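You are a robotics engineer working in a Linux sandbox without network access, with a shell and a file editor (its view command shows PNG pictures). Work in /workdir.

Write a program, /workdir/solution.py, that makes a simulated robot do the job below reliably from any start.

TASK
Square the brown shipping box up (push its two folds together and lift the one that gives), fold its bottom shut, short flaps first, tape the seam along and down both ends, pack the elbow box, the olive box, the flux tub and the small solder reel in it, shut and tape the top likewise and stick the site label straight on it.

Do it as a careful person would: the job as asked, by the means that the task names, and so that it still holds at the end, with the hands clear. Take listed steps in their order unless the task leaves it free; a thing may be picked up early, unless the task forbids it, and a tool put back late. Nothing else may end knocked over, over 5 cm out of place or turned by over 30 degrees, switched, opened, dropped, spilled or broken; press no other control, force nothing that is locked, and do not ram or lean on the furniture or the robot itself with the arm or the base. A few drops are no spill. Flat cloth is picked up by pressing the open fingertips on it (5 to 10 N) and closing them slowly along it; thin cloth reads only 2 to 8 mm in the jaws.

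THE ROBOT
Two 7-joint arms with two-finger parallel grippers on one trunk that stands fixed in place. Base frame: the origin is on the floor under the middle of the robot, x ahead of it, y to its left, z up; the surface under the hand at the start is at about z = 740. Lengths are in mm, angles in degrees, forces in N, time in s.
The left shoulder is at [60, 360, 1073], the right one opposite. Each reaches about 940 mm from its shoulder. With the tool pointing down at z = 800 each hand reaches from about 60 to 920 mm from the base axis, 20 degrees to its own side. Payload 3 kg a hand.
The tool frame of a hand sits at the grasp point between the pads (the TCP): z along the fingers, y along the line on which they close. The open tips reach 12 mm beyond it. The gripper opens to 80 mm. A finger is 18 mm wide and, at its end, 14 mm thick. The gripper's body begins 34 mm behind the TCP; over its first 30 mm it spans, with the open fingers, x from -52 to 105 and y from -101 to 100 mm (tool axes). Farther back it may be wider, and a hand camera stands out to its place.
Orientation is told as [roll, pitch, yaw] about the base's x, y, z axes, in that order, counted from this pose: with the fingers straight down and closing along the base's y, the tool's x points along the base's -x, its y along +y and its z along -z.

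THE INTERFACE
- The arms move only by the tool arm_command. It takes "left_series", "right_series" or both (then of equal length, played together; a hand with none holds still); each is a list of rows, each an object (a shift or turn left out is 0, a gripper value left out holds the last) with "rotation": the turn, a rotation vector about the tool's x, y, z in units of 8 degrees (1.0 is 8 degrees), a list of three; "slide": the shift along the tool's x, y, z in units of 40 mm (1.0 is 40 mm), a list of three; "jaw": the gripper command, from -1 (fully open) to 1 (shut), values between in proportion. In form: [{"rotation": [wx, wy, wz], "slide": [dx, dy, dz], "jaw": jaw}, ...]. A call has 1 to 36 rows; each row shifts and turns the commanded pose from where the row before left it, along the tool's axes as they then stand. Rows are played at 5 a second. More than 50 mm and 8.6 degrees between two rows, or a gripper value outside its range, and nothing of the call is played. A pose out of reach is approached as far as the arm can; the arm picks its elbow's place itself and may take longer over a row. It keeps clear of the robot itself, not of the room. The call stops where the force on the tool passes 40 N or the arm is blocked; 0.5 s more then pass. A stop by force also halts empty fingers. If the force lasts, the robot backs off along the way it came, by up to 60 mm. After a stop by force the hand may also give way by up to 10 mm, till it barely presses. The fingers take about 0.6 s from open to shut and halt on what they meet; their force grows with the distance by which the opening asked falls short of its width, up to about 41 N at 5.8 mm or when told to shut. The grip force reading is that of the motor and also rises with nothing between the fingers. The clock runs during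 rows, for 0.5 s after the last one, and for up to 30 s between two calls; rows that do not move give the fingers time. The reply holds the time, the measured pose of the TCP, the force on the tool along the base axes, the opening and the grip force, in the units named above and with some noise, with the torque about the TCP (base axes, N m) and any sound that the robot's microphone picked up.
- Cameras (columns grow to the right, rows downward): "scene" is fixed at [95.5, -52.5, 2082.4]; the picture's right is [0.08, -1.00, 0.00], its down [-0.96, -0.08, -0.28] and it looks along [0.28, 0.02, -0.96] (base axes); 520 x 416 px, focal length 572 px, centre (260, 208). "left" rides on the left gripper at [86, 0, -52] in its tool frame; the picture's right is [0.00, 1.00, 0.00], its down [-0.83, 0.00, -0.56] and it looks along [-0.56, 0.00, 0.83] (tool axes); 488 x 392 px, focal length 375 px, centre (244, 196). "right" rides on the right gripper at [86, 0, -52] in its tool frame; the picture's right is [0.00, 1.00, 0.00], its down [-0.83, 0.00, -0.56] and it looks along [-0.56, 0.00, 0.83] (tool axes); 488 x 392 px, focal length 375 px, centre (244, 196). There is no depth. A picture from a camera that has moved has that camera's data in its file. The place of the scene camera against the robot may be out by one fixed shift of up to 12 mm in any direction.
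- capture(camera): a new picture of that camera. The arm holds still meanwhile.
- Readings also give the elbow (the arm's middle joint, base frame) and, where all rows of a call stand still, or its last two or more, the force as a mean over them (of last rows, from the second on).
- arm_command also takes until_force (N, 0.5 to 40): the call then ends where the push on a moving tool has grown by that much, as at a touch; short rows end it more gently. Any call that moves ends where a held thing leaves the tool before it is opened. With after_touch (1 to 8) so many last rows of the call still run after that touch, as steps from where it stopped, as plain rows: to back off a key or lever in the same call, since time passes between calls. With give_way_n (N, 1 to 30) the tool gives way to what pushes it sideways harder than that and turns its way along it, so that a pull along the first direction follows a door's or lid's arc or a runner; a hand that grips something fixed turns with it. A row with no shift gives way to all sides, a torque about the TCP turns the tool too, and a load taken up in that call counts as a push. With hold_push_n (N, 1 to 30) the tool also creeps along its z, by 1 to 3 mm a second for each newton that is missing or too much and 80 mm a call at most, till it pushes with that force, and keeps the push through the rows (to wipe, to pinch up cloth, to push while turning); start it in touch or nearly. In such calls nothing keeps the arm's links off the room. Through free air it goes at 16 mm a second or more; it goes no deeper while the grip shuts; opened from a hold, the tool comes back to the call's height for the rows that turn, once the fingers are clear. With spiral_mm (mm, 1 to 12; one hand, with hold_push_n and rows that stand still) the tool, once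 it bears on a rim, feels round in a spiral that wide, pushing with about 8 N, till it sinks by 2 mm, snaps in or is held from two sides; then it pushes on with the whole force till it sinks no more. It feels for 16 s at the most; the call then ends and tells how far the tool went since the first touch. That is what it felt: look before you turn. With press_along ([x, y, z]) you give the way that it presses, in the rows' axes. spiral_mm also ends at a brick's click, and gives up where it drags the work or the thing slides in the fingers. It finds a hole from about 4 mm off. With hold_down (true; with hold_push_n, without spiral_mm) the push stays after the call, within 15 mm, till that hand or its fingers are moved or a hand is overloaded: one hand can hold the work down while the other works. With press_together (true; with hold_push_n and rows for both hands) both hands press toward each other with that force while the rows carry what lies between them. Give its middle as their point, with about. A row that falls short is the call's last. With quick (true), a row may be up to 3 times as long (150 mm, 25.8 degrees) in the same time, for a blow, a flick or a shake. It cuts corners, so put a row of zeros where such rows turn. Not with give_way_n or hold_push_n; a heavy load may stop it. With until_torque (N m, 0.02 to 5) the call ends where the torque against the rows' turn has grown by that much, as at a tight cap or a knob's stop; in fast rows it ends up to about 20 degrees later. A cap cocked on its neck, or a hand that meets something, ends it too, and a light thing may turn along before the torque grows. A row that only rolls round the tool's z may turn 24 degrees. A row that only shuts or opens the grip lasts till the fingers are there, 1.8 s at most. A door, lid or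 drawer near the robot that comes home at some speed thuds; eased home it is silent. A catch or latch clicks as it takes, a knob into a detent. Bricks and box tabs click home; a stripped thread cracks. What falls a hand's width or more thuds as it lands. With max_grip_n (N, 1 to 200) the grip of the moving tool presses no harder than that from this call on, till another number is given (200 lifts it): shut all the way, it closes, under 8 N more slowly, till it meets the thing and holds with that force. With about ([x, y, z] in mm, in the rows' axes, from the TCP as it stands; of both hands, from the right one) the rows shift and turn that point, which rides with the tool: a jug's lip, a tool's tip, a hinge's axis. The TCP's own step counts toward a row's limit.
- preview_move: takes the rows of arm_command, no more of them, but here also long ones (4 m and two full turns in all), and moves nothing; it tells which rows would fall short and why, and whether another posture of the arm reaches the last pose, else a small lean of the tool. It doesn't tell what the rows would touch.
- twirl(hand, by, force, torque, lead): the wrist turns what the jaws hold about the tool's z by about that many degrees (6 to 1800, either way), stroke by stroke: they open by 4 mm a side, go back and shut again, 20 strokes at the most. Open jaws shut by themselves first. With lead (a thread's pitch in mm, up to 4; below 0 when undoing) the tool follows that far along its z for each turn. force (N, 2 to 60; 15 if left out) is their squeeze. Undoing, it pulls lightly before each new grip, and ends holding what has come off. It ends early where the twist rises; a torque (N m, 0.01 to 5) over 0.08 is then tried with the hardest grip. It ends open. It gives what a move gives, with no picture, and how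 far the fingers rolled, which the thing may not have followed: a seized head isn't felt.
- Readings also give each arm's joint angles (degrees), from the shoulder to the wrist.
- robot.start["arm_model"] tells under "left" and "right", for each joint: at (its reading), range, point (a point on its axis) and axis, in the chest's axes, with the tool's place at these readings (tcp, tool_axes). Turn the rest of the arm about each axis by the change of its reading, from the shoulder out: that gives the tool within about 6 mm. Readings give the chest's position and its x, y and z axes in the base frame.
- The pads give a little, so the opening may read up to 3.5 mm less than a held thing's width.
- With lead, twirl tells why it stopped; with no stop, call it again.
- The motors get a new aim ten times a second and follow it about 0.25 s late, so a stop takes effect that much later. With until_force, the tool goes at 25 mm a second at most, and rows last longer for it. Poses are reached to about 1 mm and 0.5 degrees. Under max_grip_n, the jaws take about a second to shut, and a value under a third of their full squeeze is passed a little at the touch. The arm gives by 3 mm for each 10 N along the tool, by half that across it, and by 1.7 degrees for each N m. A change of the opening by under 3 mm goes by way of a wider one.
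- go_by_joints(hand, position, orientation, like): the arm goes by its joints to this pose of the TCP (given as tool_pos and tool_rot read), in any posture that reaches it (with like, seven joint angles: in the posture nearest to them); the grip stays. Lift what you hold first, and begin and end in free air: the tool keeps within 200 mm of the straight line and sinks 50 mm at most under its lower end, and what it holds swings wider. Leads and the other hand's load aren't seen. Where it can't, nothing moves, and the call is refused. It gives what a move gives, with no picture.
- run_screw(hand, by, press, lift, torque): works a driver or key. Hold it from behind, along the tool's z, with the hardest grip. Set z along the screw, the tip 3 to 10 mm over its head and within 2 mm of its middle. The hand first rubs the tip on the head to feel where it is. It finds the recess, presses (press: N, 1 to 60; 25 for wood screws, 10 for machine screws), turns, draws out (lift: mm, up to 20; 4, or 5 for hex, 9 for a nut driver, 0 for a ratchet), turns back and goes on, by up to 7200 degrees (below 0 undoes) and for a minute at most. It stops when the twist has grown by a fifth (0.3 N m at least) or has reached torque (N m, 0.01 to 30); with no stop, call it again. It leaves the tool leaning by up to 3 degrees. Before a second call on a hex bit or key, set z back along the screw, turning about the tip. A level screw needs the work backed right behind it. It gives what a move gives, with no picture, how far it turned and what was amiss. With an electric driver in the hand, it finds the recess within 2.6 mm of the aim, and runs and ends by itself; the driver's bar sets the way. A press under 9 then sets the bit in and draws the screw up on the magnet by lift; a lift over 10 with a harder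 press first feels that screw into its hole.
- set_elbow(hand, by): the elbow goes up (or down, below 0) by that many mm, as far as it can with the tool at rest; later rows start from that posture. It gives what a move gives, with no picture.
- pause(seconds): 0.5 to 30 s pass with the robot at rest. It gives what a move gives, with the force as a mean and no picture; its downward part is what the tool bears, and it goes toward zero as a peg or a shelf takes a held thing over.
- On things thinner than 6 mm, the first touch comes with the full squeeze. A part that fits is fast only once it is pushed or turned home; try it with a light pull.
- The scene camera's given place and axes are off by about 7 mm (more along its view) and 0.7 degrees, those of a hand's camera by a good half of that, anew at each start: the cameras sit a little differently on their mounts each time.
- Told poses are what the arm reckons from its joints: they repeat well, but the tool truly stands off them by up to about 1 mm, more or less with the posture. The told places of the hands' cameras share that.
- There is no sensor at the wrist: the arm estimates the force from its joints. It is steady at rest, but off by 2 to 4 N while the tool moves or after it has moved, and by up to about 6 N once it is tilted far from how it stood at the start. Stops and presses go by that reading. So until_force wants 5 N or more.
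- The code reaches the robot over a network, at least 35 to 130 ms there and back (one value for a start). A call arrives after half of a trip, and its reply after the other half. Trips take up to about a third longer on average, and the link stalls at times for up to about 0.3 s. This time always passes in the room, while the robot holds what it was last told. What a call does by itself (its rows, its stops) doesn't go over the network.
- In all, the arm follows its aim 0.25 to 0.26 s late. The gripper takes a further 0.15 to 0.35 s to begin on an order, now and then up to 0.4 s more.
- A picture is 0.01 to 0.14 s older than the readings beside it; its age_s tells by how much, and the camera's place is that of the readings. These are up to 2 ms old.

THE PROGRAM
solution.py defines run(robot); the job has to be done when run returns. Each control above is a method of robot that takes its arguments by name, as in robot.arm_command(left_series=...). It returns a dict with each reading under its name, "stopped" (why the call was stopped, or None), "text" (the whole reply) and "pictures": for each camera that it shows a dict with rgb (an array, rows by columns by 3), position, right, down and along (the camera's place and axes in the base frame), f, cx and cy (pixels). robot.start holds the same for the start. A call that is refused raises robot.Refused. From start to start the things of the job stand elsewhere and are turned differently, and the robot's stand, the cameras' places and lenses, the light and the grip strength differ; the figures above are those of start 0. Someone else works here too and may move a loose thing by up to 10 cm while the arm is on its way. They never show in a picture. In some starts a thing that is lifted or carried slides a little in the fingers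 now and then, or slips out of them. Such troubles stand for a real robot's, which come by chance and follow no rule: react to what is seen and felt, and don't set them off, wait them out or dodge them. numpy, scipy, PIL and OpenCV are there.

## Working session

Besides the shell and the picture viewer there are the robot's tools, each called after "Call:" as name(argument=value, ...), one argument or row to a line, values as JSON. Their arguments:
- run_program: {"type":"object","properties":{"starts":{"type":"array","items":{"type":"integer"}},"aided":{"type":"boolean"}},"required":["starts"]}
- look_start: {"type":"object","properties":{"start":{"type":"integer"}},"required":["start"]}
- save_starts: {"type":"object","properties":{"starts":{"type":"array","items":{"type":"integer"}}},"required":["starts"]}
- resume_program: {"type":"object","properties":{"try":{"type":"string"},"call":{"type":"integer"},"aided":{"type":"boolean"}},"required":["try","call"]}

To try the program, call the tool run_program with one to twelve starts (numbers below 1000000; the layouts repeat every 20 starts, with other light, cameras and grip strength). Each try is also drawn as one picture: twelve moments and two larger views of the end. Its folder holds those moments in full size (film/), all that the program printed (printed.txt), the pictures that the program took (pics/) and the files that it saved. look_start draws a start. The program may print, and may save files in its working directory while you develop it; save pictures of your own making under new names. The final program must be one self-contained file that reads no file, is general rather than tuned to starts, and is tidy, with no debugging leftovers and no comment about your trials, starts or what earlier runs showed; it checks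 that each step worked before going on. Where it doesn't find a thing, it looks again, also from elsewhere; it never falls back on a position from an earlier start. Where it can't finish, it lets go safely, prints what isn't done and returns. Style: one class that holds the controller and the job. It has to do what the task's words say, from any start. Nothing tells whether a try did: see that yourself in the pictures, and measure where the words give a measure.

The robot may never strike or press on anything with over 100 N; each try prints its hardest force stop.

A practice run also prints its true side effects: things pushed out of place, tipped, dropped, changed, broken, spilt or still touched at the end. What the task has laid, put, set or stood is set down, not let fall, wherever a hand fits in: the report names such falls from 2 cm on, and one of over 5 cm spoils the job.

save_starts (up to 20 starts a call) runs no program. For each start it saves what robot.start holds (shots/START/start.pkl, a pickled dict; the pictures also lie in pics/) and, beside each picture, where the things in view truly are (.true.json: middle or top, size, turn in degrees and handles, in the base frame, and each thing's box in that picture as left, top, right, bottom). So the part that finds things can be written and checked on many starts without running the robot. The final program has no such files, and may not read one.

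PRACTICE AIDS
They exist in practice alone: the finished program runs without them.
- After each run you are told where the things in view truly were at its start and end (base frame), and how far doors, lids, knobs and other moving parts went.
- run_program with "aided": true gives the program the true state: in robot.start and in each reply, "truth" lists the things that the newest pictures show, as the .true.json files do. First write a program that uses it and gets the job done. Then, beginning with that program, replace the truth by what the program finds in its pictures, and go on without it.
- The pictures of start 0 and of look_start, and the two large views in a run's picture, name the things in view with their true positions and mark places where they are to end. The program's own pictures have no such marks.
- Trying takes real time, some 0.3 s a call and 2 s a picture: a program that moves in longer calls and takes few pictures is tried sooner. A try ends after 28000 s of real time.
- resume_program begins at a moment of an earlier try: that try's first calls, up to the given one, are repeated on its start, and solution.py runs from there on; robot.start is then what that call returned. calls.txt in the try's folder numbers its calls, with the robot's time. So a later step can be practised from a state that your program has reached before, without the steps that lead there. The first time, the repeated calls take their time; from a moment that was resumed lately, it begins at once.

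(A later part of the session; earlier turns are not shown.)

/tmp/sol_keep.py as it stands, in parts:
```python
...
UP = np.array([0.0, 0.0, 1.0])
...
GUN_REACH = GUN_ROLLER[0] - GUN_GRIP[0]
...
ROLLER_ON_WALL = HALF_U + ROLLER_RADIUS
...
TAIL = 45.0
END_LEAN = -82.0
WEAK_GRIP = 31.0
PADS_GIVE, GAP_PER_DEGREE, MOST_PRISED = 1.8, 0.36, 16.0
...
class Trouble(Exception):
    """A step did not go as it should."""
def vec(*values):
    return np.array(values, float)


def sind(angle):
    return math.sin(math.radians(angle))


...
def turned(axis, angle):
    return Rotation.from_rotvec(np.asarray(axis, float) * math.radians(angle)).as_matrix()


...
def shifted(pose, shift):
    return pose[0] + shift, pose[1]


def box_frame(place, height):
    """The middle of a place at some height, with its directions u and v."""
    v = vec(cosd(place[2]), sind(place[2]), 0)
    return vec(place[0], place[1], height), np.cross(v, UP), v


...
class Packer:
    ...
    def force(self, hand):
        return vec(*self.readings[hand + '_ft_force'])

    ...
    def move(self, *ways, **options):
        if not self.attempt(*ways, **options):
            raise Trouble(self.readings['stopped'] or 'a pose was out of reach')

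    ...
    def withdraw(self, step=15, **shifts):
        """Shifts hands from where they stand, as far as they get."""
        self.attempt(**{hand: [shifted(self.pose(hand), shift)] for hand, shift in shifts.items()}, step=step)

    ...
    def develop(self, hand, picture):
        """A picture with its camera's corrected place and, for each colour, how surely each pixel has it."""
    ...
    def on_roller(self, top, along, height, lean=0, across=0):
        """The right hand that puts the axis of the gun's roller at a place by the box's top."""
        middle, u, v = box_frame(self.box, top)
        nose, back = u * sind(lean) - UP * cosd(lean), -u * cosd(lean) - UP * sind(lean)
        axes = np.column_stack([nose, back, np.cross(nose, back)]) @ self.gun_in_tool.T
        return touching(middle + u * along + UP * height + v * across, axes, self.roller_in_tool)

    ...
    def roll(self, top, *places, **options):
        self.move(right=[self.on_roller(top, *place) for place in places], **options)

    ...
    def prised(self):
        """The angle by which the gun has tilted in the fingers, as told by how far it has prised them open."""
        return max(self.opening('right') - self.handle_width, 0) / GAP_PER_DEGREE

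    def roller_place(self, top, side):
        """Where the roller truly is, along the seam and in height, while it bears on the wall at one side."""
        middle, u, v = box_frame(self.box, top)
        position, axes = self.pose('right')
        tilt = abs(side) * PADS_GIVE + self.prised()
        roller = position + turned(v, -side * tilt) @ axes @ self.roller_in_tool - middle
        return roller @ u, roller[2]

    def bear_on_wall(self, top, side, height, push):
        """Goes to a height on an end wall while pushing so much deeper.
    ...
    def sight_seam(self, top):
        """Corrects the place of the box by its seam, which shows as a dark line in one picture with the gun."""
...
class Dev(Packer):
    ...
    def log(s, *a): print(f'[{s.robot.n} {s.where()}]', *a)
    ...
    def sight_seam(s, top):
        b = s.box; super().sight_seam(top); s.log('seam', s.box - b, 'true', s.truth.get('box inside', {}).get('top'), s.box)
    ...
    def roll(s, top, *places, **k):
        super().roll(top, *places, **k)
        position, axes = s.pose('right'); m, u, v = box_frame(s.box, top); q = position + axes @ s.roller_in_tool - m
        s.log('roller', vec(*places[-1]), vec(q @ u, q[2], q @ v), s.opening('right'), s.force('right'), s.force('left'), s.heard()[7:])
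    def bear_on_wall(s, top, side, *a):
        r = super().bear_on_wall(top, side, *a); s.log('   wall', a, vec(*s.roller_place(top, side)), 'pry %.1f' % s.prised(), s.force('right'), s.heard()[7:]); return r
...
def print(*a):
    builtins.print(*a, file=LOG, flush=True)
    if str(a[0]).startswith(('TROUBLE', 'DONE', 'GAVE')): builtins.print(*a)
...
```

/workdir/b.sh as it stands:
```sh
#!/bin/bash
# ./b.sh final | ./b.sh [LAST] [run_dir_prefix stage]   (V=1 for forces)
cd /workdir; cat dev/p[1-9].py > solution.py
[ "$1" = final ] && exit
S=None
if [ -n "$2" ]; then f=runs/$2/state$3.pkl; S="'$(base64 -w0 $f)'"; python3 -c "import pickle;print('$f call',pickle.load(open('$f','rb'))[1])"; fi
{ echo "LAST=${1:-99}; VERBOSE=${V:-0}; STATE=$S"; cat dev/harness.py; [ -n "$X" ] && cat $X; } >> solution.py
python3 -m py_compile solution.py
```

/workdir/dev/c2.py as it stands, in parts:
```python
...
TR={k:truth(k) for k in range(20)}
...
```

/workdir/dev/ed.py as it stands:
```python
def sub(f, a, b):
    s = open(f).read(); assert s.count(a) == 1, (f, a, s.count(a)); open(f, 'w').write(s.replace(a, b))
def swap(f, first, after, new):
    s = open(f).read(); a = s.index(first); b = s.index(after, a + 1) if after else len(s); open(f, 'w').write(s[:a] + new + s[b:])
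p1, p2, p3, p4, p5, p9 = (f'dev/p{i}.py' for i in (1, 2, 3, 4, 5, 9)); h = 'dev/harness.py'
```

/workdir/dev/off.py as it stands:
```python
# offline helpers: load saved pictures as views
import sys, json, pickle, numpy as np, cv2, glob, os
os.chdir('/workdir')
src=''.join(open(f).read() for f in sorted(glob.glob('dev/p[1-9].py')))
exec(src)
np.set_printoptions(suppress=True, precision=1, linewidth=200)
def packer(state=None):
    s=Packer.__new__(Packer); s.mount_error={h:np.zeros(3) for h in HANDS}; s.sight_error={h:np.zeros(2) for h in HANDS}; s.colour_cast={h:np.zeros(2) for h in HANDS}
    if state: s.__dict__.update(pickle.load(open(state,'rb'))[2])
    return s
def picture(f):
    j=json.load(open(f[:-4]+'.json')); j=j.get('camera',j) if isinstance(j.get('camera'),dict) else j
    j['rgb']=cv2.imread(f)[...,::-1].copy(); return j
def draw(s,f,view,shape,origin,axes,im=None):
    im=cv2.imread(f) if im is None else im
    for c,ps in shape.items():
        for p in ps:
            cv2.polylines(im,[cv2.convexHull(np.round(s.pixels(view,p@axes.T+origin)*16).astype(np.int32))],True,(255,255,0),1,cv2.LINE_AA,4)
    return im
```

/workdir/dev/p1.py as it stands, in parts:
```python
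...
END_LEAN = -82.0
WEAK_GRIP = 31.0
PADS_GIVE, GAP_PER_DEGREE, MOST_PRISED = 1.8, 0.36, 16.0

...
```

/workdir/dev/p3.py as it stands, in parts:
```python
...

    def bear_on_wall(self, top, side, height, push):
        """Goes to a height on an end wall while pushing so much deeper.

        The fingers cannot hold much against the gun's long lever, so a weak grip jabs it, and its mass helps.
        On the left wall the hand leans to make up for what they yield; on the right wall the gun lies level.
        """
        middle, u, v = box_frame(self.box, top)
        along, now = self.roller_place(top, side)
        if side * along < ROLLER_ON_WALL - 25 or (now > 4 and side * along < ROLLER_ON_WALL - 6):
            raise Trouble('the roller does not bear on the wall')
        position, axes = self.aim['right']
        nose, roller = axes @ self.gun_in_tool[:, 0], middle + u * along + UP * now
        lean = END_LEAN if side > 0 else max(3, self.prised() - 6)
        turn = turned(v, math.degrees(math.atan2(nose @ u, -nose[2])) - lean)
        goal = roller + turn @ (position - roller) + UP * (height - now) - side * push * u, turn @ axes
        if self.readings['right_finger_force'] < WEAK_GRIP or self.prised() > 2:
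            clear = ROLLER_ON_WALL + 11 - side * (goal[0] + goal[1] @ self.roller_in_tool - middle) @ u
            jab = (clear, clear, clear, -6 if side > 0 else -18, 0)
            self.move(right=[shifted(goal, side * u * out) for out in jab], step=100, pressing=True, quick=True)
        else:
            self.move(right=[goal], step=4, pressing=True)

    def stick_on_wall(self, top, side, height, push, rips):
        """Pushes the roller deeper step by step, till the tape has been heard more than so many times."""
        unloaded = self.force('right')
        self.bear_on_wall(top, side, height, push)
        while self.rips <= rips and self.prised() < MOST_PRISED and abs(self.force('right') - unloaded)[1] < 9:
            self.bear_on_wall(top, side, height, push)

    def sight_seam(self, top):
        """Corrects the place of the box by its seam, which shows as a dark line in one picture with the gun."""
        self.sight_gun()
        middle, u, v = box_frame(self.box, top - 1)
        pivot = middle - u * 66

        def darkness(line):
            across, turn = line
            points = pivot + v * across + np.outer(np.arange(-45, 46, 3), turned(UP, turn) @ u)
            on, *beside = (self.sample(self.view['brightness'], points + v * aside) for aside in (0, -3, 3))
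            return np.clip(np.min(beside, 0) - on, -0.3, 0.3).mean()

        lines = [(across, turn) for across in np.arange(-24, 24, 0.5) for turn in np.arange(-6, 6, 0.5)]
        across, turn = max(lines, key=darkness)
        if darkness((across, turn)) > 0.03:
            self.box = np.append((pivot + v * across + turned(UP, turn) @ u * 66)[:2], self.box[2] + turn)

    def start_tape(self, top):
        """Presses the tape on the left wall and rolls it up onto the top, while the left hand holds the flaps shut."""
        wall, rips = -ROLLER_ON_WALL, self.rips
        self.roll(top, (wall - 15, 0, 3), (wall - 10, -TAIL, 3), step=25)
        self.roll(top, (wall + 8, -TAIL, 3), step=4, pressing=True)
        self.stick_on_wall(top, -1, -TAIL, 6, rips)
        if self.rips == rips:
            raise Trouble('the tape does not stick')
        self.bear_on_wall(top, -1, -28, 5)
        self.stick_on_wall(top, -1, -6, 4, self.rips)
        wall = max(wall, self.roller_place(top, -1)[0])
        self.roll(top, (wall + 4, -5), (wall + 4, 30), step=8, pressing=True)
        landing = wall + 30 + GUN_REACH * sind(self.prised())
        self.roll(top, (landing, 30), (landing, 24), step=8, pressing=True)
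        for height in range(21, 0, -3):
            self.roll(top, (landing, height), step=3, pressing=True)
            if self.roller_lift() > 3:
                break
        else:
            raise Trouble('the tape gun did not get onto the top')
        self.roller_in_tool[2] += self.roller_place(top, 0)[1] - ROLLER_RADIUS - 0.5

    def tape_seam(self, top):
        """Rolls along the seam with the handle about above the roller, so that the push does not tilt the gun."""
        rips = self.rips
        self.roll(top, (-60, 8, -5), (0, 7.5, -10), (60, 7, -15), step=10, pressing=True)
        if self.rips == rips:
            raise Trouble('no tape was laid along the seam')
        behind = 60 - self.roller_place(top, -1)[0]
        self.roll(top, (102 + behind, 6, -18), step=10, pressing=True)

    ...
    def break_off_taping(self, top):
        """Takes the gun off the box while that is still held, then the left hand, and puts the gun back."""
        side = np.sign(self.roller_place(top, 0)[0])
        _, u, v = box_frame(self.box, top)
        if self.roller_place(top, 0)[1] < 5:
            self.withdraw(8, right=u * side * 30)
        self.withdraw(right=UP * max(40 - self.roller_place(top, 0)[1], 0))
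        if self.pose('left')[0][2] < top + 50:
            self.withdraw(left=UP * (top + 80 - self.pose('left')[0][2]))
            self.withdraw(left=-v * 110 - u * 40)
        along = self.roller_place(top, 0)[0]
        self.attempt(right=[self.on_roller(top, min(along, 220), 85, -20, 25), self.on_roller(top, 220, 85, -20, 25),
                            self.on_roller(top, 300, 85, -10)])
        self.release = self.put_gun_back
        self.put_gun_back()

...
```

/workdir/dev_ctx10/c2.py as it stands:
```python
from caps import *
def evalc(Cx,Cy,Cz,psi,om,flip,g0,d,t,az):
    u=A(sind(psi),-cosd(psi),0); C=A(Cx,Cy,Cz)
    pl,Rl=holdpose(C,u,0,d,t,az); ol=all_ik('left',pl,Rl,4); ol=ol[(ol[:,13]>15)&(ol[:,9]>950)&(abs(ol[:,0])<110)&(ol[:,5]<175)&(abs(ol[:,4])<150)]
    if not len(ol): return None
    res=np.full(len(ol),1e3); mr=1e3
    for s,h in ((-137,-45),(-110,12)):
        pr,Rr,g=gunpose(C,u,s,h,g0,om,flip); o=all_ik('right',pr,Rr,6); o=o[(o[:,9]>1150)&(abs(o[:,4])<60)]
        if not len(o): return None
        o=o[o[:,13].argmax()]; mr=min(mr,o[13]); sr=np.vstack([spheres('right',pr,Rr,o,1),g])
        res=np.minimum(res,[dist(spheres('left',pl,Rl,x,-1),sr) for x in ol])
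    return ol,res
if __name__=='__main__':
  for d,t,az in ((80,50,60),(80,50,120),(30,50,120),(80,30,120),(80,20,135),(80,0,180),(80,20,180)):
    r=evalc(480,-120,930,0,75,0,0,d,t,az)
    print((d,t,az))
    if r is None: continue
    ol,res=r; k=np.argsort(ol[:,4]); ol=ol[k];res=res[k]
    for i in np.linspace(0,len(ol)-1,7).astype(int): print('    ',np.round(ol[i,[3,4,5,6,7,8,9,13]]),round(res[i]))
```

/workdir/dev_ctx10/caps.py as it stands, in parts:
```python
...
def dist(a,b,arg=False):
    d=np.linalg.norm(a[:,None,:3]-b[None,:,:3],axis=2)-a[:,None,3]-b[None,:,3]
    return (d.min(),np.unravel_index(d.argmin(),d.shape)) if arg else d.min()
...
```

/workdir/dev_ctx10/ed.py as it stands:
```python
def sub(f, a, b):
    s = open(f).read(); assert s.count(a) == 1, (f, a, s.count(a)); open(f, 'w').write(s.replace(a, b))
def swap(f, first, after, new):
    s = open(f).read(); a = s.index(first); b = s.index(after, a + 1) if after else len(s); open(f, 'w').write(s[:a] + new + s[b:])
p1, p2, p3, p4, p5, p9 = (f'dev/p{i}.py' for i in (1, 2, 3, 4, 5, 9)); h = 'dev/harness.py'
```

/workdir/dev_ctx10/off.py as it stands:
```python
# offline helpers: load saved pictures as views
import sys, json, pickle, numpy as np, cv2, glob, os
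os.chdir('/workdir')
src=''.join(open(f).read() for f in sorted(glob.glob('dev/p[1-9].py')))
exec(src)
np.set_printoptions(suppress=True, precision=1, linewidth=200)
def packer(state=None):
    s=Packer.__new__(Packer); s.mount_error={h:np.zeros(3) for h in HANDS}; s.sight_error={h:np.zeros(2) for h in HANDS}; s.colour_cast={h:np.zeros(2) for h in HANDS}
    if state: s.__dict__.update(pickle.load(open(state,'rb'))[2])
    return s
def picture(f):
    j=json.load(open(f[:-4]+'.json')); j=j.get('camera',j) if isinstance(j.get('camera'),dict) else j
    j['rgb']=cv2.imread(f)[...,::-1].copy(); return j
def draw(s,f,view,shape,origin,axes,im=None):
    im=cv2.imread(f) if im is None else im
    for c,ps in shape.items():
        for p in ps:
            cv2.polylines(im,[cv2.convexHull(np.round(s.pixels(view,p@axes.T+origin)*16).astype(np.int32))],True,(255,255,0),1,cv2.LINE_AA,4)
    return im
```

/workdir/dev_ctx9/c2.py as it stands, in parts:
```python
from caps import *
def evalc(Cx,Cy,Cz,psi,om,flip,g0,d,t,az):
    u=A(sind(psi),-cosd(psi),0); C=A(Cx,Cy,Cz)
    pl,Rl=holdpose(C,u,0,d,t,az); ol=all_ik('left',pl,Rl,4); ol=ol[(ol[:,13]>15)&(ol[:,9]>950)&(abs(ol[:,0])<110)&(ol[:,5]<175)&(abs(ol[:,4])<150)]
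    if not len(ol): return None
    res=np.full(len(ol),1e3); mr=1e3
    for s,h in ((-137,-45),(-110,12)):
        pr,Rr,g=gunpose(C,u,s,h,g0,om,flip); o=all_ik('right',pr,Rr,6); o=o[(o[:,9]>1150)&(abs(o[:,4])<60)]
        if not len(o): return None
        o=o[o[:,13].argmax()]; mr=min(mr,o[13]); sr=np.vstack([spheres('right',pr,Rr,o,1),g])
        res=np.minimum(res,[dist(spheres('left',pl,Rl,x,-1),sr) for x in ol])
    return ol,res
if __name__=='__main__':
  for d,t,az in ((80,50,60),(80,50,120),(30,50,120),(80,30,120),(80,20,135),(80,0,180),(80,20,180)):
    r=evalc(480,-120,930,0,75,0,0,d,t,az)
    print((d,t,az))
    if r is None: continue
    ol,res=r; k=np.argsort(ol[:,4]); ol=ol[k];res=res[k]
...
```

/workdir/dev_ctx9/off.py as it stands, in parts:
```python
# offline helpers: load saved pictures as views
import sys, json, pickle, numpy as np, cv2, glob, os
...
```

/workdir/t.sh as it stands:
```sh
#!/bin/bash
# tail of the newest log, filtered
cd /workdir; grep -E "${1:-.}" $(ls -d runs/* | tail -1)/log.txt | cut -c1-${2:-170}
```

View /workdir/v/m.png

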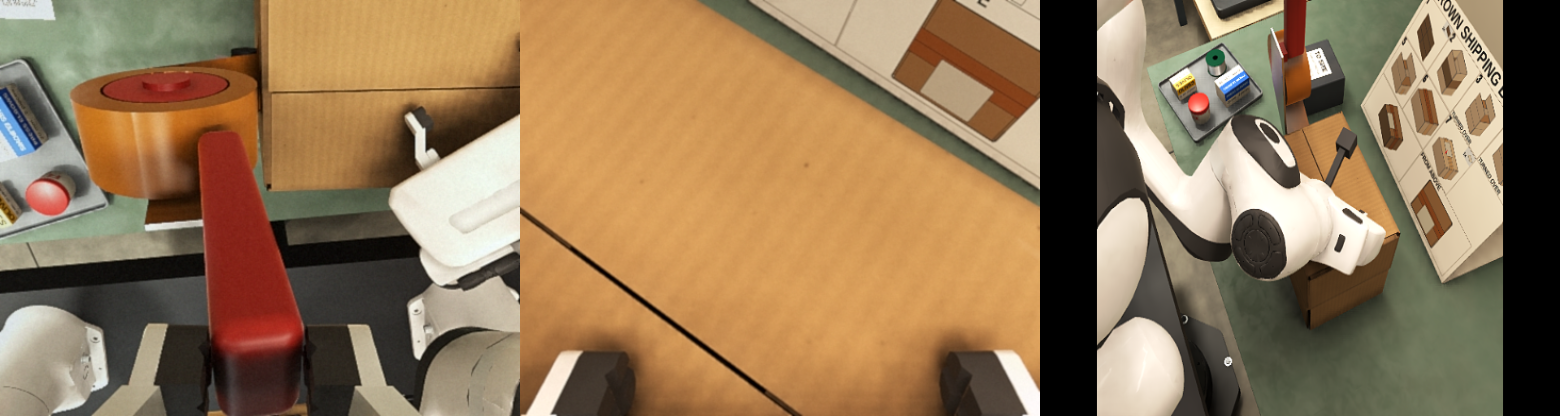

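```bash
cd /workdir; for f in runs/10[0345]_start*/log.txt; do echo $f $(grep -m1 -o "grip [0-9.]*" $f) $(python3 - <<E
import re
L=open('$f').read().splitlines(); out=[]
for i,l in enumerate(L):
    if 'tape_seam' in l and 'start_tape' in L[i-1]:
        z=float(re.findall(r'\] \[([^\]]*)\]',L[i-1])[0].split()[1]); k=i
        while 'sight_seam' not in L[k]: k-=1
        out.append('slid %.0f after %d'%(z-13,sum('wall' in x for x in L[k:i])))
print(*out,sep='; ')
E
); done; cat > /tmp/g.py <<'E'
exec(open('dev/off.py').read())
s=packer('runs/100_start111/state5.pkl'); p=picture('runs/106_start111/pics/155_right.png'); view=s.develop('right',p)
mask = cv2.morphologyEx((view['colours']['red'] > 0).astype(np.uint8), cv2.MORPH_CLOSE, np.ones((3, 3)))
print([cv2.boundingRect(b) for b in cv2.findContours(mask, cv2.RETR_EXTERNAL, cv2.CHAIN_APPROX_NONE)[0] if len(b)>30])
E
python3 /tmp/g.py
```

```text
runs/100_start111/log.txt grip 20.8 slid 9 after 17; slid 12 after 17
runs/100_start117/log.txt grip 25.6 slid 6 after 10; slid 5 after 11
runs/100_start120/log.txt grip 35.7 slid 0 after 3; slid 2 after 4
runs/100_start122/log.txt grip 23.1 slid 7 after 12; slid 5 after 12
runs/100_start123/log.txt grip 44.1 slid 2 after 3; slid 2 after 3
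runs/100_start128/log.txt grip 20.9 slid 9 after 17
runs/100_start130/log.txt grip 37.2 slid 4 after 4; slid 3 after 4
runs/100_start133/log.txt grip 22.0 slid 4 after 13; slid 7 after 13
runs/100_start134/log.txt grip 36.6 slid 2 after 4; slid 0 after 4
runs/100_start135/log.txt grip 23.7 slid 7 after 12; slid 5 after 12
runs/100_start138/log.txt grip 28.2 slid 4 after 8; slid 1 after 8
runs/100_start139/log.txt grip 37.3 slid 1 after 3; slid 1 after 4
runs/103_start128/log.txt grip 20.8 slid 15 after 5
runs/104_start128/log.txt grip 20.8 slid 9 after 3
runs/105_start111/log.txt grip 21.0
[(24, 165, 43, 39), (188, 124, 106, 268), (96, 68, 118, 28)]
```

```bash
cd /workdir; cat > /tmp/e.py <<'E'
exec(open('dev/ed.py').read())
swap(p3,"    def bear_on_wall(","    def sight_seam(",'''    def bear_on_wall(self, top, side, height, push):
        """Goes to a height on an end wall while pushing so much deeper.

        The fingers cannot hold much against the gun's long lever. On the left wall the hand leans to make up
        for what they yield; on the right wall the gun lies level, and a weak grip jabs it so that its mass helps.
        """
        middle, u, v = box_frame(self.box, top)
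        along, now = self.roller_place(top, side)
        position, axes = self.aim['right']
        nose, roller = axes @ self.gun_in_tool[:, 0], middle + u * along + UP * now
        lean = END_LEAN if side > 0 else max(3, self.prised() - 6)
        turn = turned(v, math.degrees(math.atan2(nose @ u, -nose[2])) - lean)
        goal = roller + turn @ (position - roller) + UP * (height - now) - side * push * u, turn @ axes
        if side > 0 and (self.readings['right_finger_force'] < WEAK_GRIP or self.prised() > 2):
            self.move(right=[shifted(goal, u * out) for out in (18, 18, 18, -6, 0)], pressing=True)
        else:
            self.move(right=[goal], step=4, pressing=True)

    def stick_on_wall(self, top, side, height, push, rips):
        """Pushes the roller deeper step by step, till the tape has been heard more than so many times."""
        unloaded = self.force('right')
        self.bear_on_wall(top, side, height, push)
        while (self.rips <= rips and self.prised() < MOST_PRISED and abs(self.force('right') - unloaded)[1] < 9
               and side * self.roller_place(top, side)[0] > ROLLER_ON_WALL - 15):
            self.bear_on_wall(top, side, height, push)

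    def jab_left_wall(self, top, height):
        """Strikes the roller on the left wall till the tape is heard; each blow lets the gun slide down a little."""
        rips = self.rips
        for _ in range(3):
            self.roll(top, *((depth - ROLLER_ON_WALL, height, 3) for depth in (-11, -11, -11, 38, 8)),
                      step=100, pressing=True, quick=True)
            self.roller_in_tool[2] += JAB_SLIDE
            if self.rips > rips:
                break

''')
sub(p3,"""        self.roll(top, (wall + 8, -TAIL, 3), step=4, pressing=True)
        self.stick_on_wall(top, -1, -TAIL, 6, rips)
        if self.rips == rips:
            raise Trouble('the tape does not stick')
        self.bear_on_wall(top, -1, -28, 5)
        self.stick_on_wall(top, -1, -6, 4, self.rips)
""","""        feeble = self.readings['right_finger_force'] < FEEBLE_GRIP
        if feeble:
            self.jab_left_wall(top, -TAIL)
        else:
            self.roll(top, (wall + 8, -TAIL, 3), step=4, pressing=True)
            self.stick_on_wall(top, -1, -TAIL, 6, rips)
        if self.rips == rips:
            raise Trouble('the tape does not stick')
        if feeble:
            self.roll(top, (wall + 8, -10, 3), step=8, pressing=True)
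            self.jab_left_wall(top, -10)
        else:
            self.bear_on_wall(top, -1, -28, 5)
            self.stick_on_wall(top, -1, -6, 4, self.rips)
""")
sub(p3,"""        rips = self.rips
        self.roll(top, (-60, 8, -5), (0, 7.5, -10), (60, 7, -15), step=10, pressing=True)
        if self.rips == rips:
            raise Trouble('no tape was laid along the seam')
""","""        self.roll(top, (-60, 8, -5), (0, 7.5, -10), (60, 7, -15), step=10, pressing=True)
""")
sub(p3,"min(along, 220), 85, -20, 25), self.on_roller(top, 220, 85, -20, 25),","min(along, 220), 95, -20, 25), self.on_roller(top, 220, 95, -20, 25),")
sub(p3,"self.on_roller(top, 300, 85, -10)","self.on_roller(top, 300, 95, -10)")
sub(p1,"WEAK_GRIP = 31.0","WEAK_GRIP, FEEBLE_GRIP, JAB_SLIDE = 31.0, 25.0, 3.0")
sub(p1,"1.8, 0.36, 16.0","1.8, 0.36, 18.0")
E
python3 /tmp/e.py; ./b.sh 4 100_start111 4
```

```text
runs/100_start111/state4.pkl call 86
```

Call:
resume_program(
  try="runs/100_start111",
  call=86,
)

```text
start 111: the program ran to its end; ended at 368 s after 68 calls; force stops 0; side effects: none; picture: runs/107_start111/film.png
truly, at the start (base frame, mm): elbow box middle [444.0, 267.0, 764.0], turned -168.0 degrees; brown shipping box inside top [425.0, -90.0, 828.0], turned -86.0 degrees; olive box middle [330.0, 334.0, 760.0], turned -168.0 degrees; flux tub middle [346.0, 246.0, 764.0], turned -168.0 degrees; small solder reel middle [429.0, 356.0, 759.0], turned -168.0 degrees; site label middle [614.0, 183.0, 815.0], turned -96.0 degrees; brown shipping box left wall middle [466.0, -51.0, 749.0], turned to 2.0 degrees (shut 90.0, open 0.0); order tray middle [390.0, 301.0, 746.0], turned -168.0 degrees; brown shipping box left top flap middle [556.0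, -44.0, 749.0], turned to 0.0 degrees (shut 90.0, open 0.0); brown shipping box front top flap middle [563.0, -79.0, 742.0], turned to 0.0 degrees (shut 90.0, open 0.0); brown shipping box left bottom flap middle [377.0, -58.0, 749.0], turned to 0.0 degrees (shut 90.0, open 0.0); brown shipping box front bottom flap middle [375.0, -93.0, 742.0], turned to 0.0 degrees (shut 90.0, open 0.0); brown shipping box back wall middle [482.0, -255.0, 752.0], turned to 178.0 degrees (shut 90.0, open 0.0); brown shipping box back top flap middle [576.0, -248.0, 752.0], turned to 0.0 degrees (shut 90.0, open 0.0); brown shipping box back bottom flap middle [389.0, -263.0, 752.0], turned to 0.0 degrees (shut 90.0, open 0.0); brown shipping box right wall middle [485.0, -291.0, 745.0], turned to 2.0 degrees (shut 90.0, open 0.0)
truly, at the end (base frame, mm): brown shipping box middle [401.0, -157.0, 876.0], turned -94.0 degrees; brown shipping box inside top [487.0, -164.0, 921.0], turned -94.0 degrees; olive box middle [330.0, 334.0, 760.0], turned -168.0 degrees; small solder reel middle [429.0, 356.0, 759.0], turned -168.0 degrees; site label middle [614.0, 183.0, 815.0], turned -96.0 degrees; brown shipping box right bottom flap middle [481.0, -241.0, 922.0], turned to 91.1 degrees (shut 90.0, open 0.0); brown shipping box right wall middle [479.0, -284.0, 876.0], turned to 90.8 degrees (shut 90.0, open 0.0); red tape gun middle [521.0, -513.0, 769.0], turned 1.0 degrees; brown shipping box front bottom flap middle [444.0, -161.0, 927.0], turned to 90.3 degrees (shut 90.0, open 0.0); brown shipping box back bottom flap middle [531.0, -164.0, 927.0], turned to 90.2 degrees (shut 90.0, open 0.0); order tray middle [390.0, 301.0, 746.0], turned -168.0 degrees; brown shipping box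 right top flap middle [479.0, -284.0, 787.0], turned to -0.0 degrees (shut 90.0, open 0.0); label feeder middle [639.0, 180.0, 777.0], turned -96.0 degrees; brown shipping box left wall middle [497.0, -41.0, 876.0], turned to 90.8 degrees (shut 90.0, open 0.0); brown shipping box back wall middle [574.0, -167.0, 876.0], turned to 89.2 degrees (shut 90.0, open 0.0); brown shipping box left bottom flap middle [494.0, -84.0, 923.0], turned to 90.9 degrees (shut 90.0, open 0.0)
truly, parts that move: brown shipping box left wall turns from 90 (shut) to 0 (open) degrees: 2 at the start, 2 to 90.9 on the way, 90.8 at the end; brown shipping box left top flap turns from 90 (shut) to 0 (open) degrees: 0 at the start, 0 to 0 on the way, 0 at the end; brown shipping box front top flap turns from 90 (shut) to 0 (open) degrees: 0 at the start, 0 to 2.7 on the way, 0.8 at the end; brown shipping box left bottom flap turns from 90 (shut) to 0 (open) degrees: 0 at the start, 0 to 90.9 on the way, 90.9 at the end; brown shipping box front bottom flap turns from 90 (shut) to 0 (open) degrees: 0 at the start, 0 to 90.4 on the way, 90.3 at the end; brown shipping box back wall turns from 90 (shut) to 0 (open) degrees: 178 at the start, 89 to 178 on the way, 89.2 at the end; brown shipping box back top flap turns from 90 (shut) to 0 (open) degrees: 0 at the start, -0.8 to 1 on the way, 1 at the end; brown shipping box back bottom flap turns from 90 (shut) to 0 (open) degrees: 0 at the start, 0 to 90.3 on the way, 90.2 at the end
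DONE
```

```bash
cd /workdir; ./t.sh 'wall|start_tape|TROU|snap' 140; d=$(ls -d runs/* | tail -1); python3 - <<E
import cv2,glob,numpy as np
fs=sorted(glob.glob('$d/pics/*t.png'))[-2:]
cv2.imwrite('v/m.png',np.hstack([cv2.imread(f) for f in fs]))
E
```

```text
[110 start_tape:1062] roller [-146.1  -45.     3. ] [-145.2  -45.1    1.3] 22.1 [-0.9 -0.7 -4.6] [ 1.2  2.3 17.1] 
[111 jab_left_wall:1036] roller [-128.1  -45.     3. ] [-127.7  -44.9   -1.4] 22.4 [-0.6  1.1 -4.8] [ 1.1 -1.3 14.3] 
[112 jab_left_wall:1036] roller [-128.1  -45.     3. ] [-128.6  -44.8    1. ] 22.1 [ 1.5 -1.2 -3.7] [ 2.3 -4.  15.5] rip
[113 start_tape:1072] roller [-128.1  -10.     3. ] [-128.5   -9.7   -0.4] 22.1 [ 0.3 -0.8 -5.1] [ 1.5 -1.7 15.3] 
[114 jab_left_wall:1036] roller [-128.1  -10.     3. ] [-129.1  -10.5    2.1] 22.1 [ 2.  -3.3 -3.5] [ 2.6 -3.7 14.5] rip
[115 start_tape:1078] roller [-132.1   30. ] [-132.3   30.8   -1. ] 22.1 [-0.4 -1.7 -4.6] [ 1.2 -1.8 15.5] 
[116 start_tape:1080] roller [-106.1   24. ] [-106.5   24.7   -0.9] 22.1 [ 0.8 -1.  -3.8] [ 1.3 -3.  14.9] 
[117 start_tape:1082] roller [-106.1   21. ] [-105.8   21.1   -0.8] 22.1 [ 0.8 -0.8 -3.9] [ 1.5 -2.6 15.1] 
[118 start_tape:1082] roller [-106.1   18. ] [-106.1   18.3   -0.8] 22.1 [ 0.5 -0.5 -4. ] [ 1.3 -2.5 14.8] 
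[119 start_tape:1082] roller [-106.1   15. ] [-105.9   15.2   -0.9] 22.1 [-0.4 -0.6 -4.4] [ 1.3 -2.8 15. ] 
[120 start_tape:1082] roller [-106.1   12. ] [-105.4   12.4   -0.6] 22.1 [ 0.  -0.5 -5. ] [ 1.8 -2.8 14.7] 
[121 start_tape:1082] roller [-106.1    9. ] [-105.7   12.2   -0.8] 22.1 [-0.3 -0.6  2.5] [ 1.6 -3.2 14.4] rip
[129 bear_on_wall:1449]    wall (-12, 2) [150.9  -9.5] pry 3.6 [ 2.4 -1.5 -9.3] 
[130 bear_on_wall:1449]    wall (-28, 3) [147.5 -28.7] pry 3.6 [ 1.5 -0.6 -7.3] 
[131 bear_on_wall:1449]    wall (-28, 3) [147.4 -35.3] pry 5.3 [ 1.2 -1.7 -8.7] 
[132 bear_on_wall:1449]    wall (-28, 3) [147.5 -35.5] pry 6.9 [ 1.7  0.2 -8.1] 
[133 bear_on_wall:1449]    wall (-28, 3) [146.5 -32.7] pry 8.1 [ 2.4  0.2 -8. ] rip
[134 bear_on_wall:1449]    wall (-47.0, 2) [146.5 -50.4] pry 8.9 [ 1.8 -0.9 -7.2] 
[135 bear_on_wall:1449]    wall (-47.0, 2) [147.7 -53.9] pry 10.6 [ 1.9 -1.  -7.7] rip
[137 end_tape:1105] heard: snap
[137 end_tape:1105] roller [212.7 -45.  -37. ] [210.1 -43.9   0.3] 25.9 [ 1.  -1.2 -6.7] [-0.1 -0.8 13.1] snap
```

View /workdir/v/m.png

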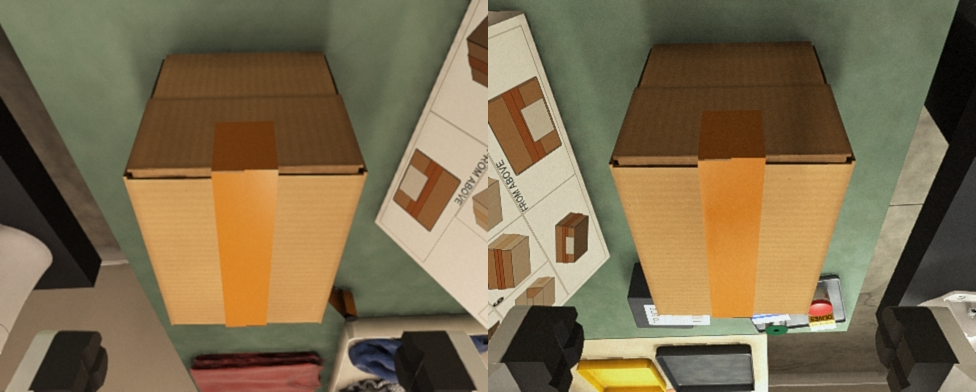

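```bash
cd /workdir; grep -l -E "MOVED|left the tool|thud" runs/*/log.txt | while read f; do echo "$f: $(grep -E 'MOVED|left the tool|thud' $f | head -2 | cut -c1-110 | tr '\n' '|')"; done | tail -22; python3 - <<'E'
import re,glob,math
for f in sorted(glob.glob('/workdir/runs/0[89]*/log.txt')+glob.glob('/workdir/runs/1*/log.txt')):
    last={}; out=[]; stage=''
    for l in open(f):
        if l.startswith('=='): stage=l.split()[1]
        m=re.match(r'\[(\d+)\] found (.*?) \[([^\]]*)\]',l)
        if m:
            p=[float(x) for x in m[3].split()]; n=m[2]
            if n in last and math.dist(p[:2],last[n][:2])>22 and not (n=='box' and stage in '1 2 5 6'.split()) and not (n=='tape gun' and stage in('1','15')): out.append(f'{n}@{stage} {math.dist(p[:2],last[n][:2]):.0f}')
            last[n]=p
    if out: print(f[14:-8],out)
E
```

```text
runs/073_start1/log.txt: [191 still_there:1195] MOVED|[195 still_there:1195] MOVED|
runs/086_start0/log.txt: [185 travel:291] STOP stopped in row 7 (left hand): the held thing left the tool; the commanded pose is now th|TROUBLE pack the flux tub stopped in row 7 (left hand): the held thing left the tool; the commanded pose is no|
runs/086_start6/log.txt: [185 grip:223] STOP stopped in row 1 (left hand): the held thing left the tool; the commanded pose is now the |[197 grip:223] STOP stopped in row 1 (left hand): the held thing left the tool; the commanded pose is now the |
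runs/092_start112/log.txt: [139 run_tape:1087] heard: snap, thud|[139 run_tape:1087] roller [256.1  20.  -20. ] [265.8  14.1  -0.7] 0.0 [ 0.2 -0.1 -0.7] [-0.2  1.5 13.7] snap,|
runs/096_start112/log.txt: [285 take_gun:899] STOP stopped in row 11 (right hand): the held thing left the tool; the commanded pose is no|
runs/096_start117/log.txt: [103 still_there:1402] MOVED match 0.48 gain 0.12 [12.9 18.4 -0.4]|[117 still_there:1402] MOVED match 0.48 gain 0.12 [ 5.2 16.1 -0.4]|
runs/102_start128/log.txt: [190 break_off_taping:1127] heard: thud, thud|[190 break_off_taping:1127] STOP stopped in row 14 (right hand): the held thing left the tool; the commanded p|
runs/105_start111/log.txt: [130 travel:314] STOP stopped in row 13 (right hand): the held thing left the tool; the commanded pose is now |
085_start0 ['box@3 55']
085_start1 ['box@3 97']
085_start17 ['box@3 84']
085_start5 ['box@3 56']
085_start7 ['box@3 88']
086_start0 ['box@3 64', 'box@7 39']
086_start11 ['box@3 29', 'tape gun@16 69']
086_start14 ['box@7 28']
086_start3 ['box@3 94']
086_start5 ['box@3 54']
086_start6 ['box@3 110', 'box@7 82', 'tape gun@16 48']
086_start7 ['box@3 89']
088_start3 ['box@3 94']
088_start4 ['box@3 91']
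088_start5 ['box@3 52']
088_start7 ['box@3 86']
089_start101 ['box@4 79', 'box@4 51']
089_start103 ['box@4 91', 'box@4 89']
089_start112 ['box@4 103', 'box@4 105']
089_start115 ['box@4 82', 'box@4 82']
089_start119 ['box@4 83', 'box@4 88']
100_start111 ['box@4 75']
100_start128 ['box@4 73']
100_start133 ['box@4 73']
102_start128 ['box@4 217', 'box@4 37', 'tape gun@4 236', 'tape gun@4 44']
```

```bash
cd /workdir; cat > /tmp/g.py <<'E'
exec(open('dev/c2.py').read().split("if __name__")[0])
import re
for f in sorted(glob.glob('runs/089*/log.txt')+glob.glob('runs/09*/log.txt')+glob.glob('runs/100*/log.txt')):
    n=int(f.split('start')[1].split('/')[0]); T=TR[n%20]; seen=set(); out=[]
    L=open(f).read()
    if '== 0' not in L: continue
    for m in re.finditer(r'\[(\d+)\] found (.*?) \[([^\]]*)\]',L):
        name=m[2]; p=[float(x) for x in m[3].split()]
        if name in seen: continue
        seen.add(name)
        if name=='box':
            a,b=(T.get('brown shipping box '+k) for k in ('left wall','back wall'))
            c=(vec(*a['centre'])*120+vec(*b['centre'])*85)/205
        else: c=T.get({'label':'site label','tape gun':'red tape gun'}.get(name,name),{}).get('centre')
        if c is not None and math.dist(p[:2],c[:2])>(25 if name=='box' else 9): out.append(f'{name} {math.dist(p[:2],c[:2]):.0f}')
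    print(f[5:-8],out,end='; ')
E
python3 /tmp/g.py
```

```text
089_start101 ['box 35']; 089_start102 ['box 34']; 089_start103 ['box 36']; 089_start108 ['box 37']; 089_start110 ['box 39']; 089_start112 ['box 31']; 089_start113 ['box 37']; 089_start114 ['box 35']; 089_start115 ['box 35']; 089_start116 ['box 35']; 089_start118 ['box 40']; 089_start119 ['box 35']; 092_start101 []; 092_start103 ['box 35']; 092_start112 ['box 33']; 092_start115 ['box 33']; 092_start116 ['box 35']; 092_start119 ['box 33']; 096_start100 ['box 35']; 096_start101 ['box 36']; 096_start104 ['box 37']; 096_start105 ['box 37']; 096_start106 ['box 34']; 096_start107 ['box 37']; 096_start109 ['box 36']; 096_start111 []; 096_start112 ['box 32']; 096_start117 ['box 32']; 100_start111 ['box 36']; 100_start117 ['box 33']; 100_start120 ['box 36']; 100_start122 ['box 36']; 100_start123 ['box 39']; 100_start128 ['box 38']; 100_start130 ['box 36']; 100_start133 ['box 36']; 100_start134 ['box 35']; 100_start135 ['box 34']; 100_start138 ['box 35']; 100_start139 ['box 34']; 
```

```bash
cd /workdir; cat > /tmp/e.py <<'E'
exec(open('dev/ed.py').read())
sub(p3,"self.withdraw(8, right=u * side * 30)","self.withdraw(8, right=u * side * (30 + GUN_REACH * sind(self.prised()) * (side < 0)))")
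E
python3 /tmp/e.py; ./b.sh; cp -r dev dev_ctx12
```

```text
(no output)
```

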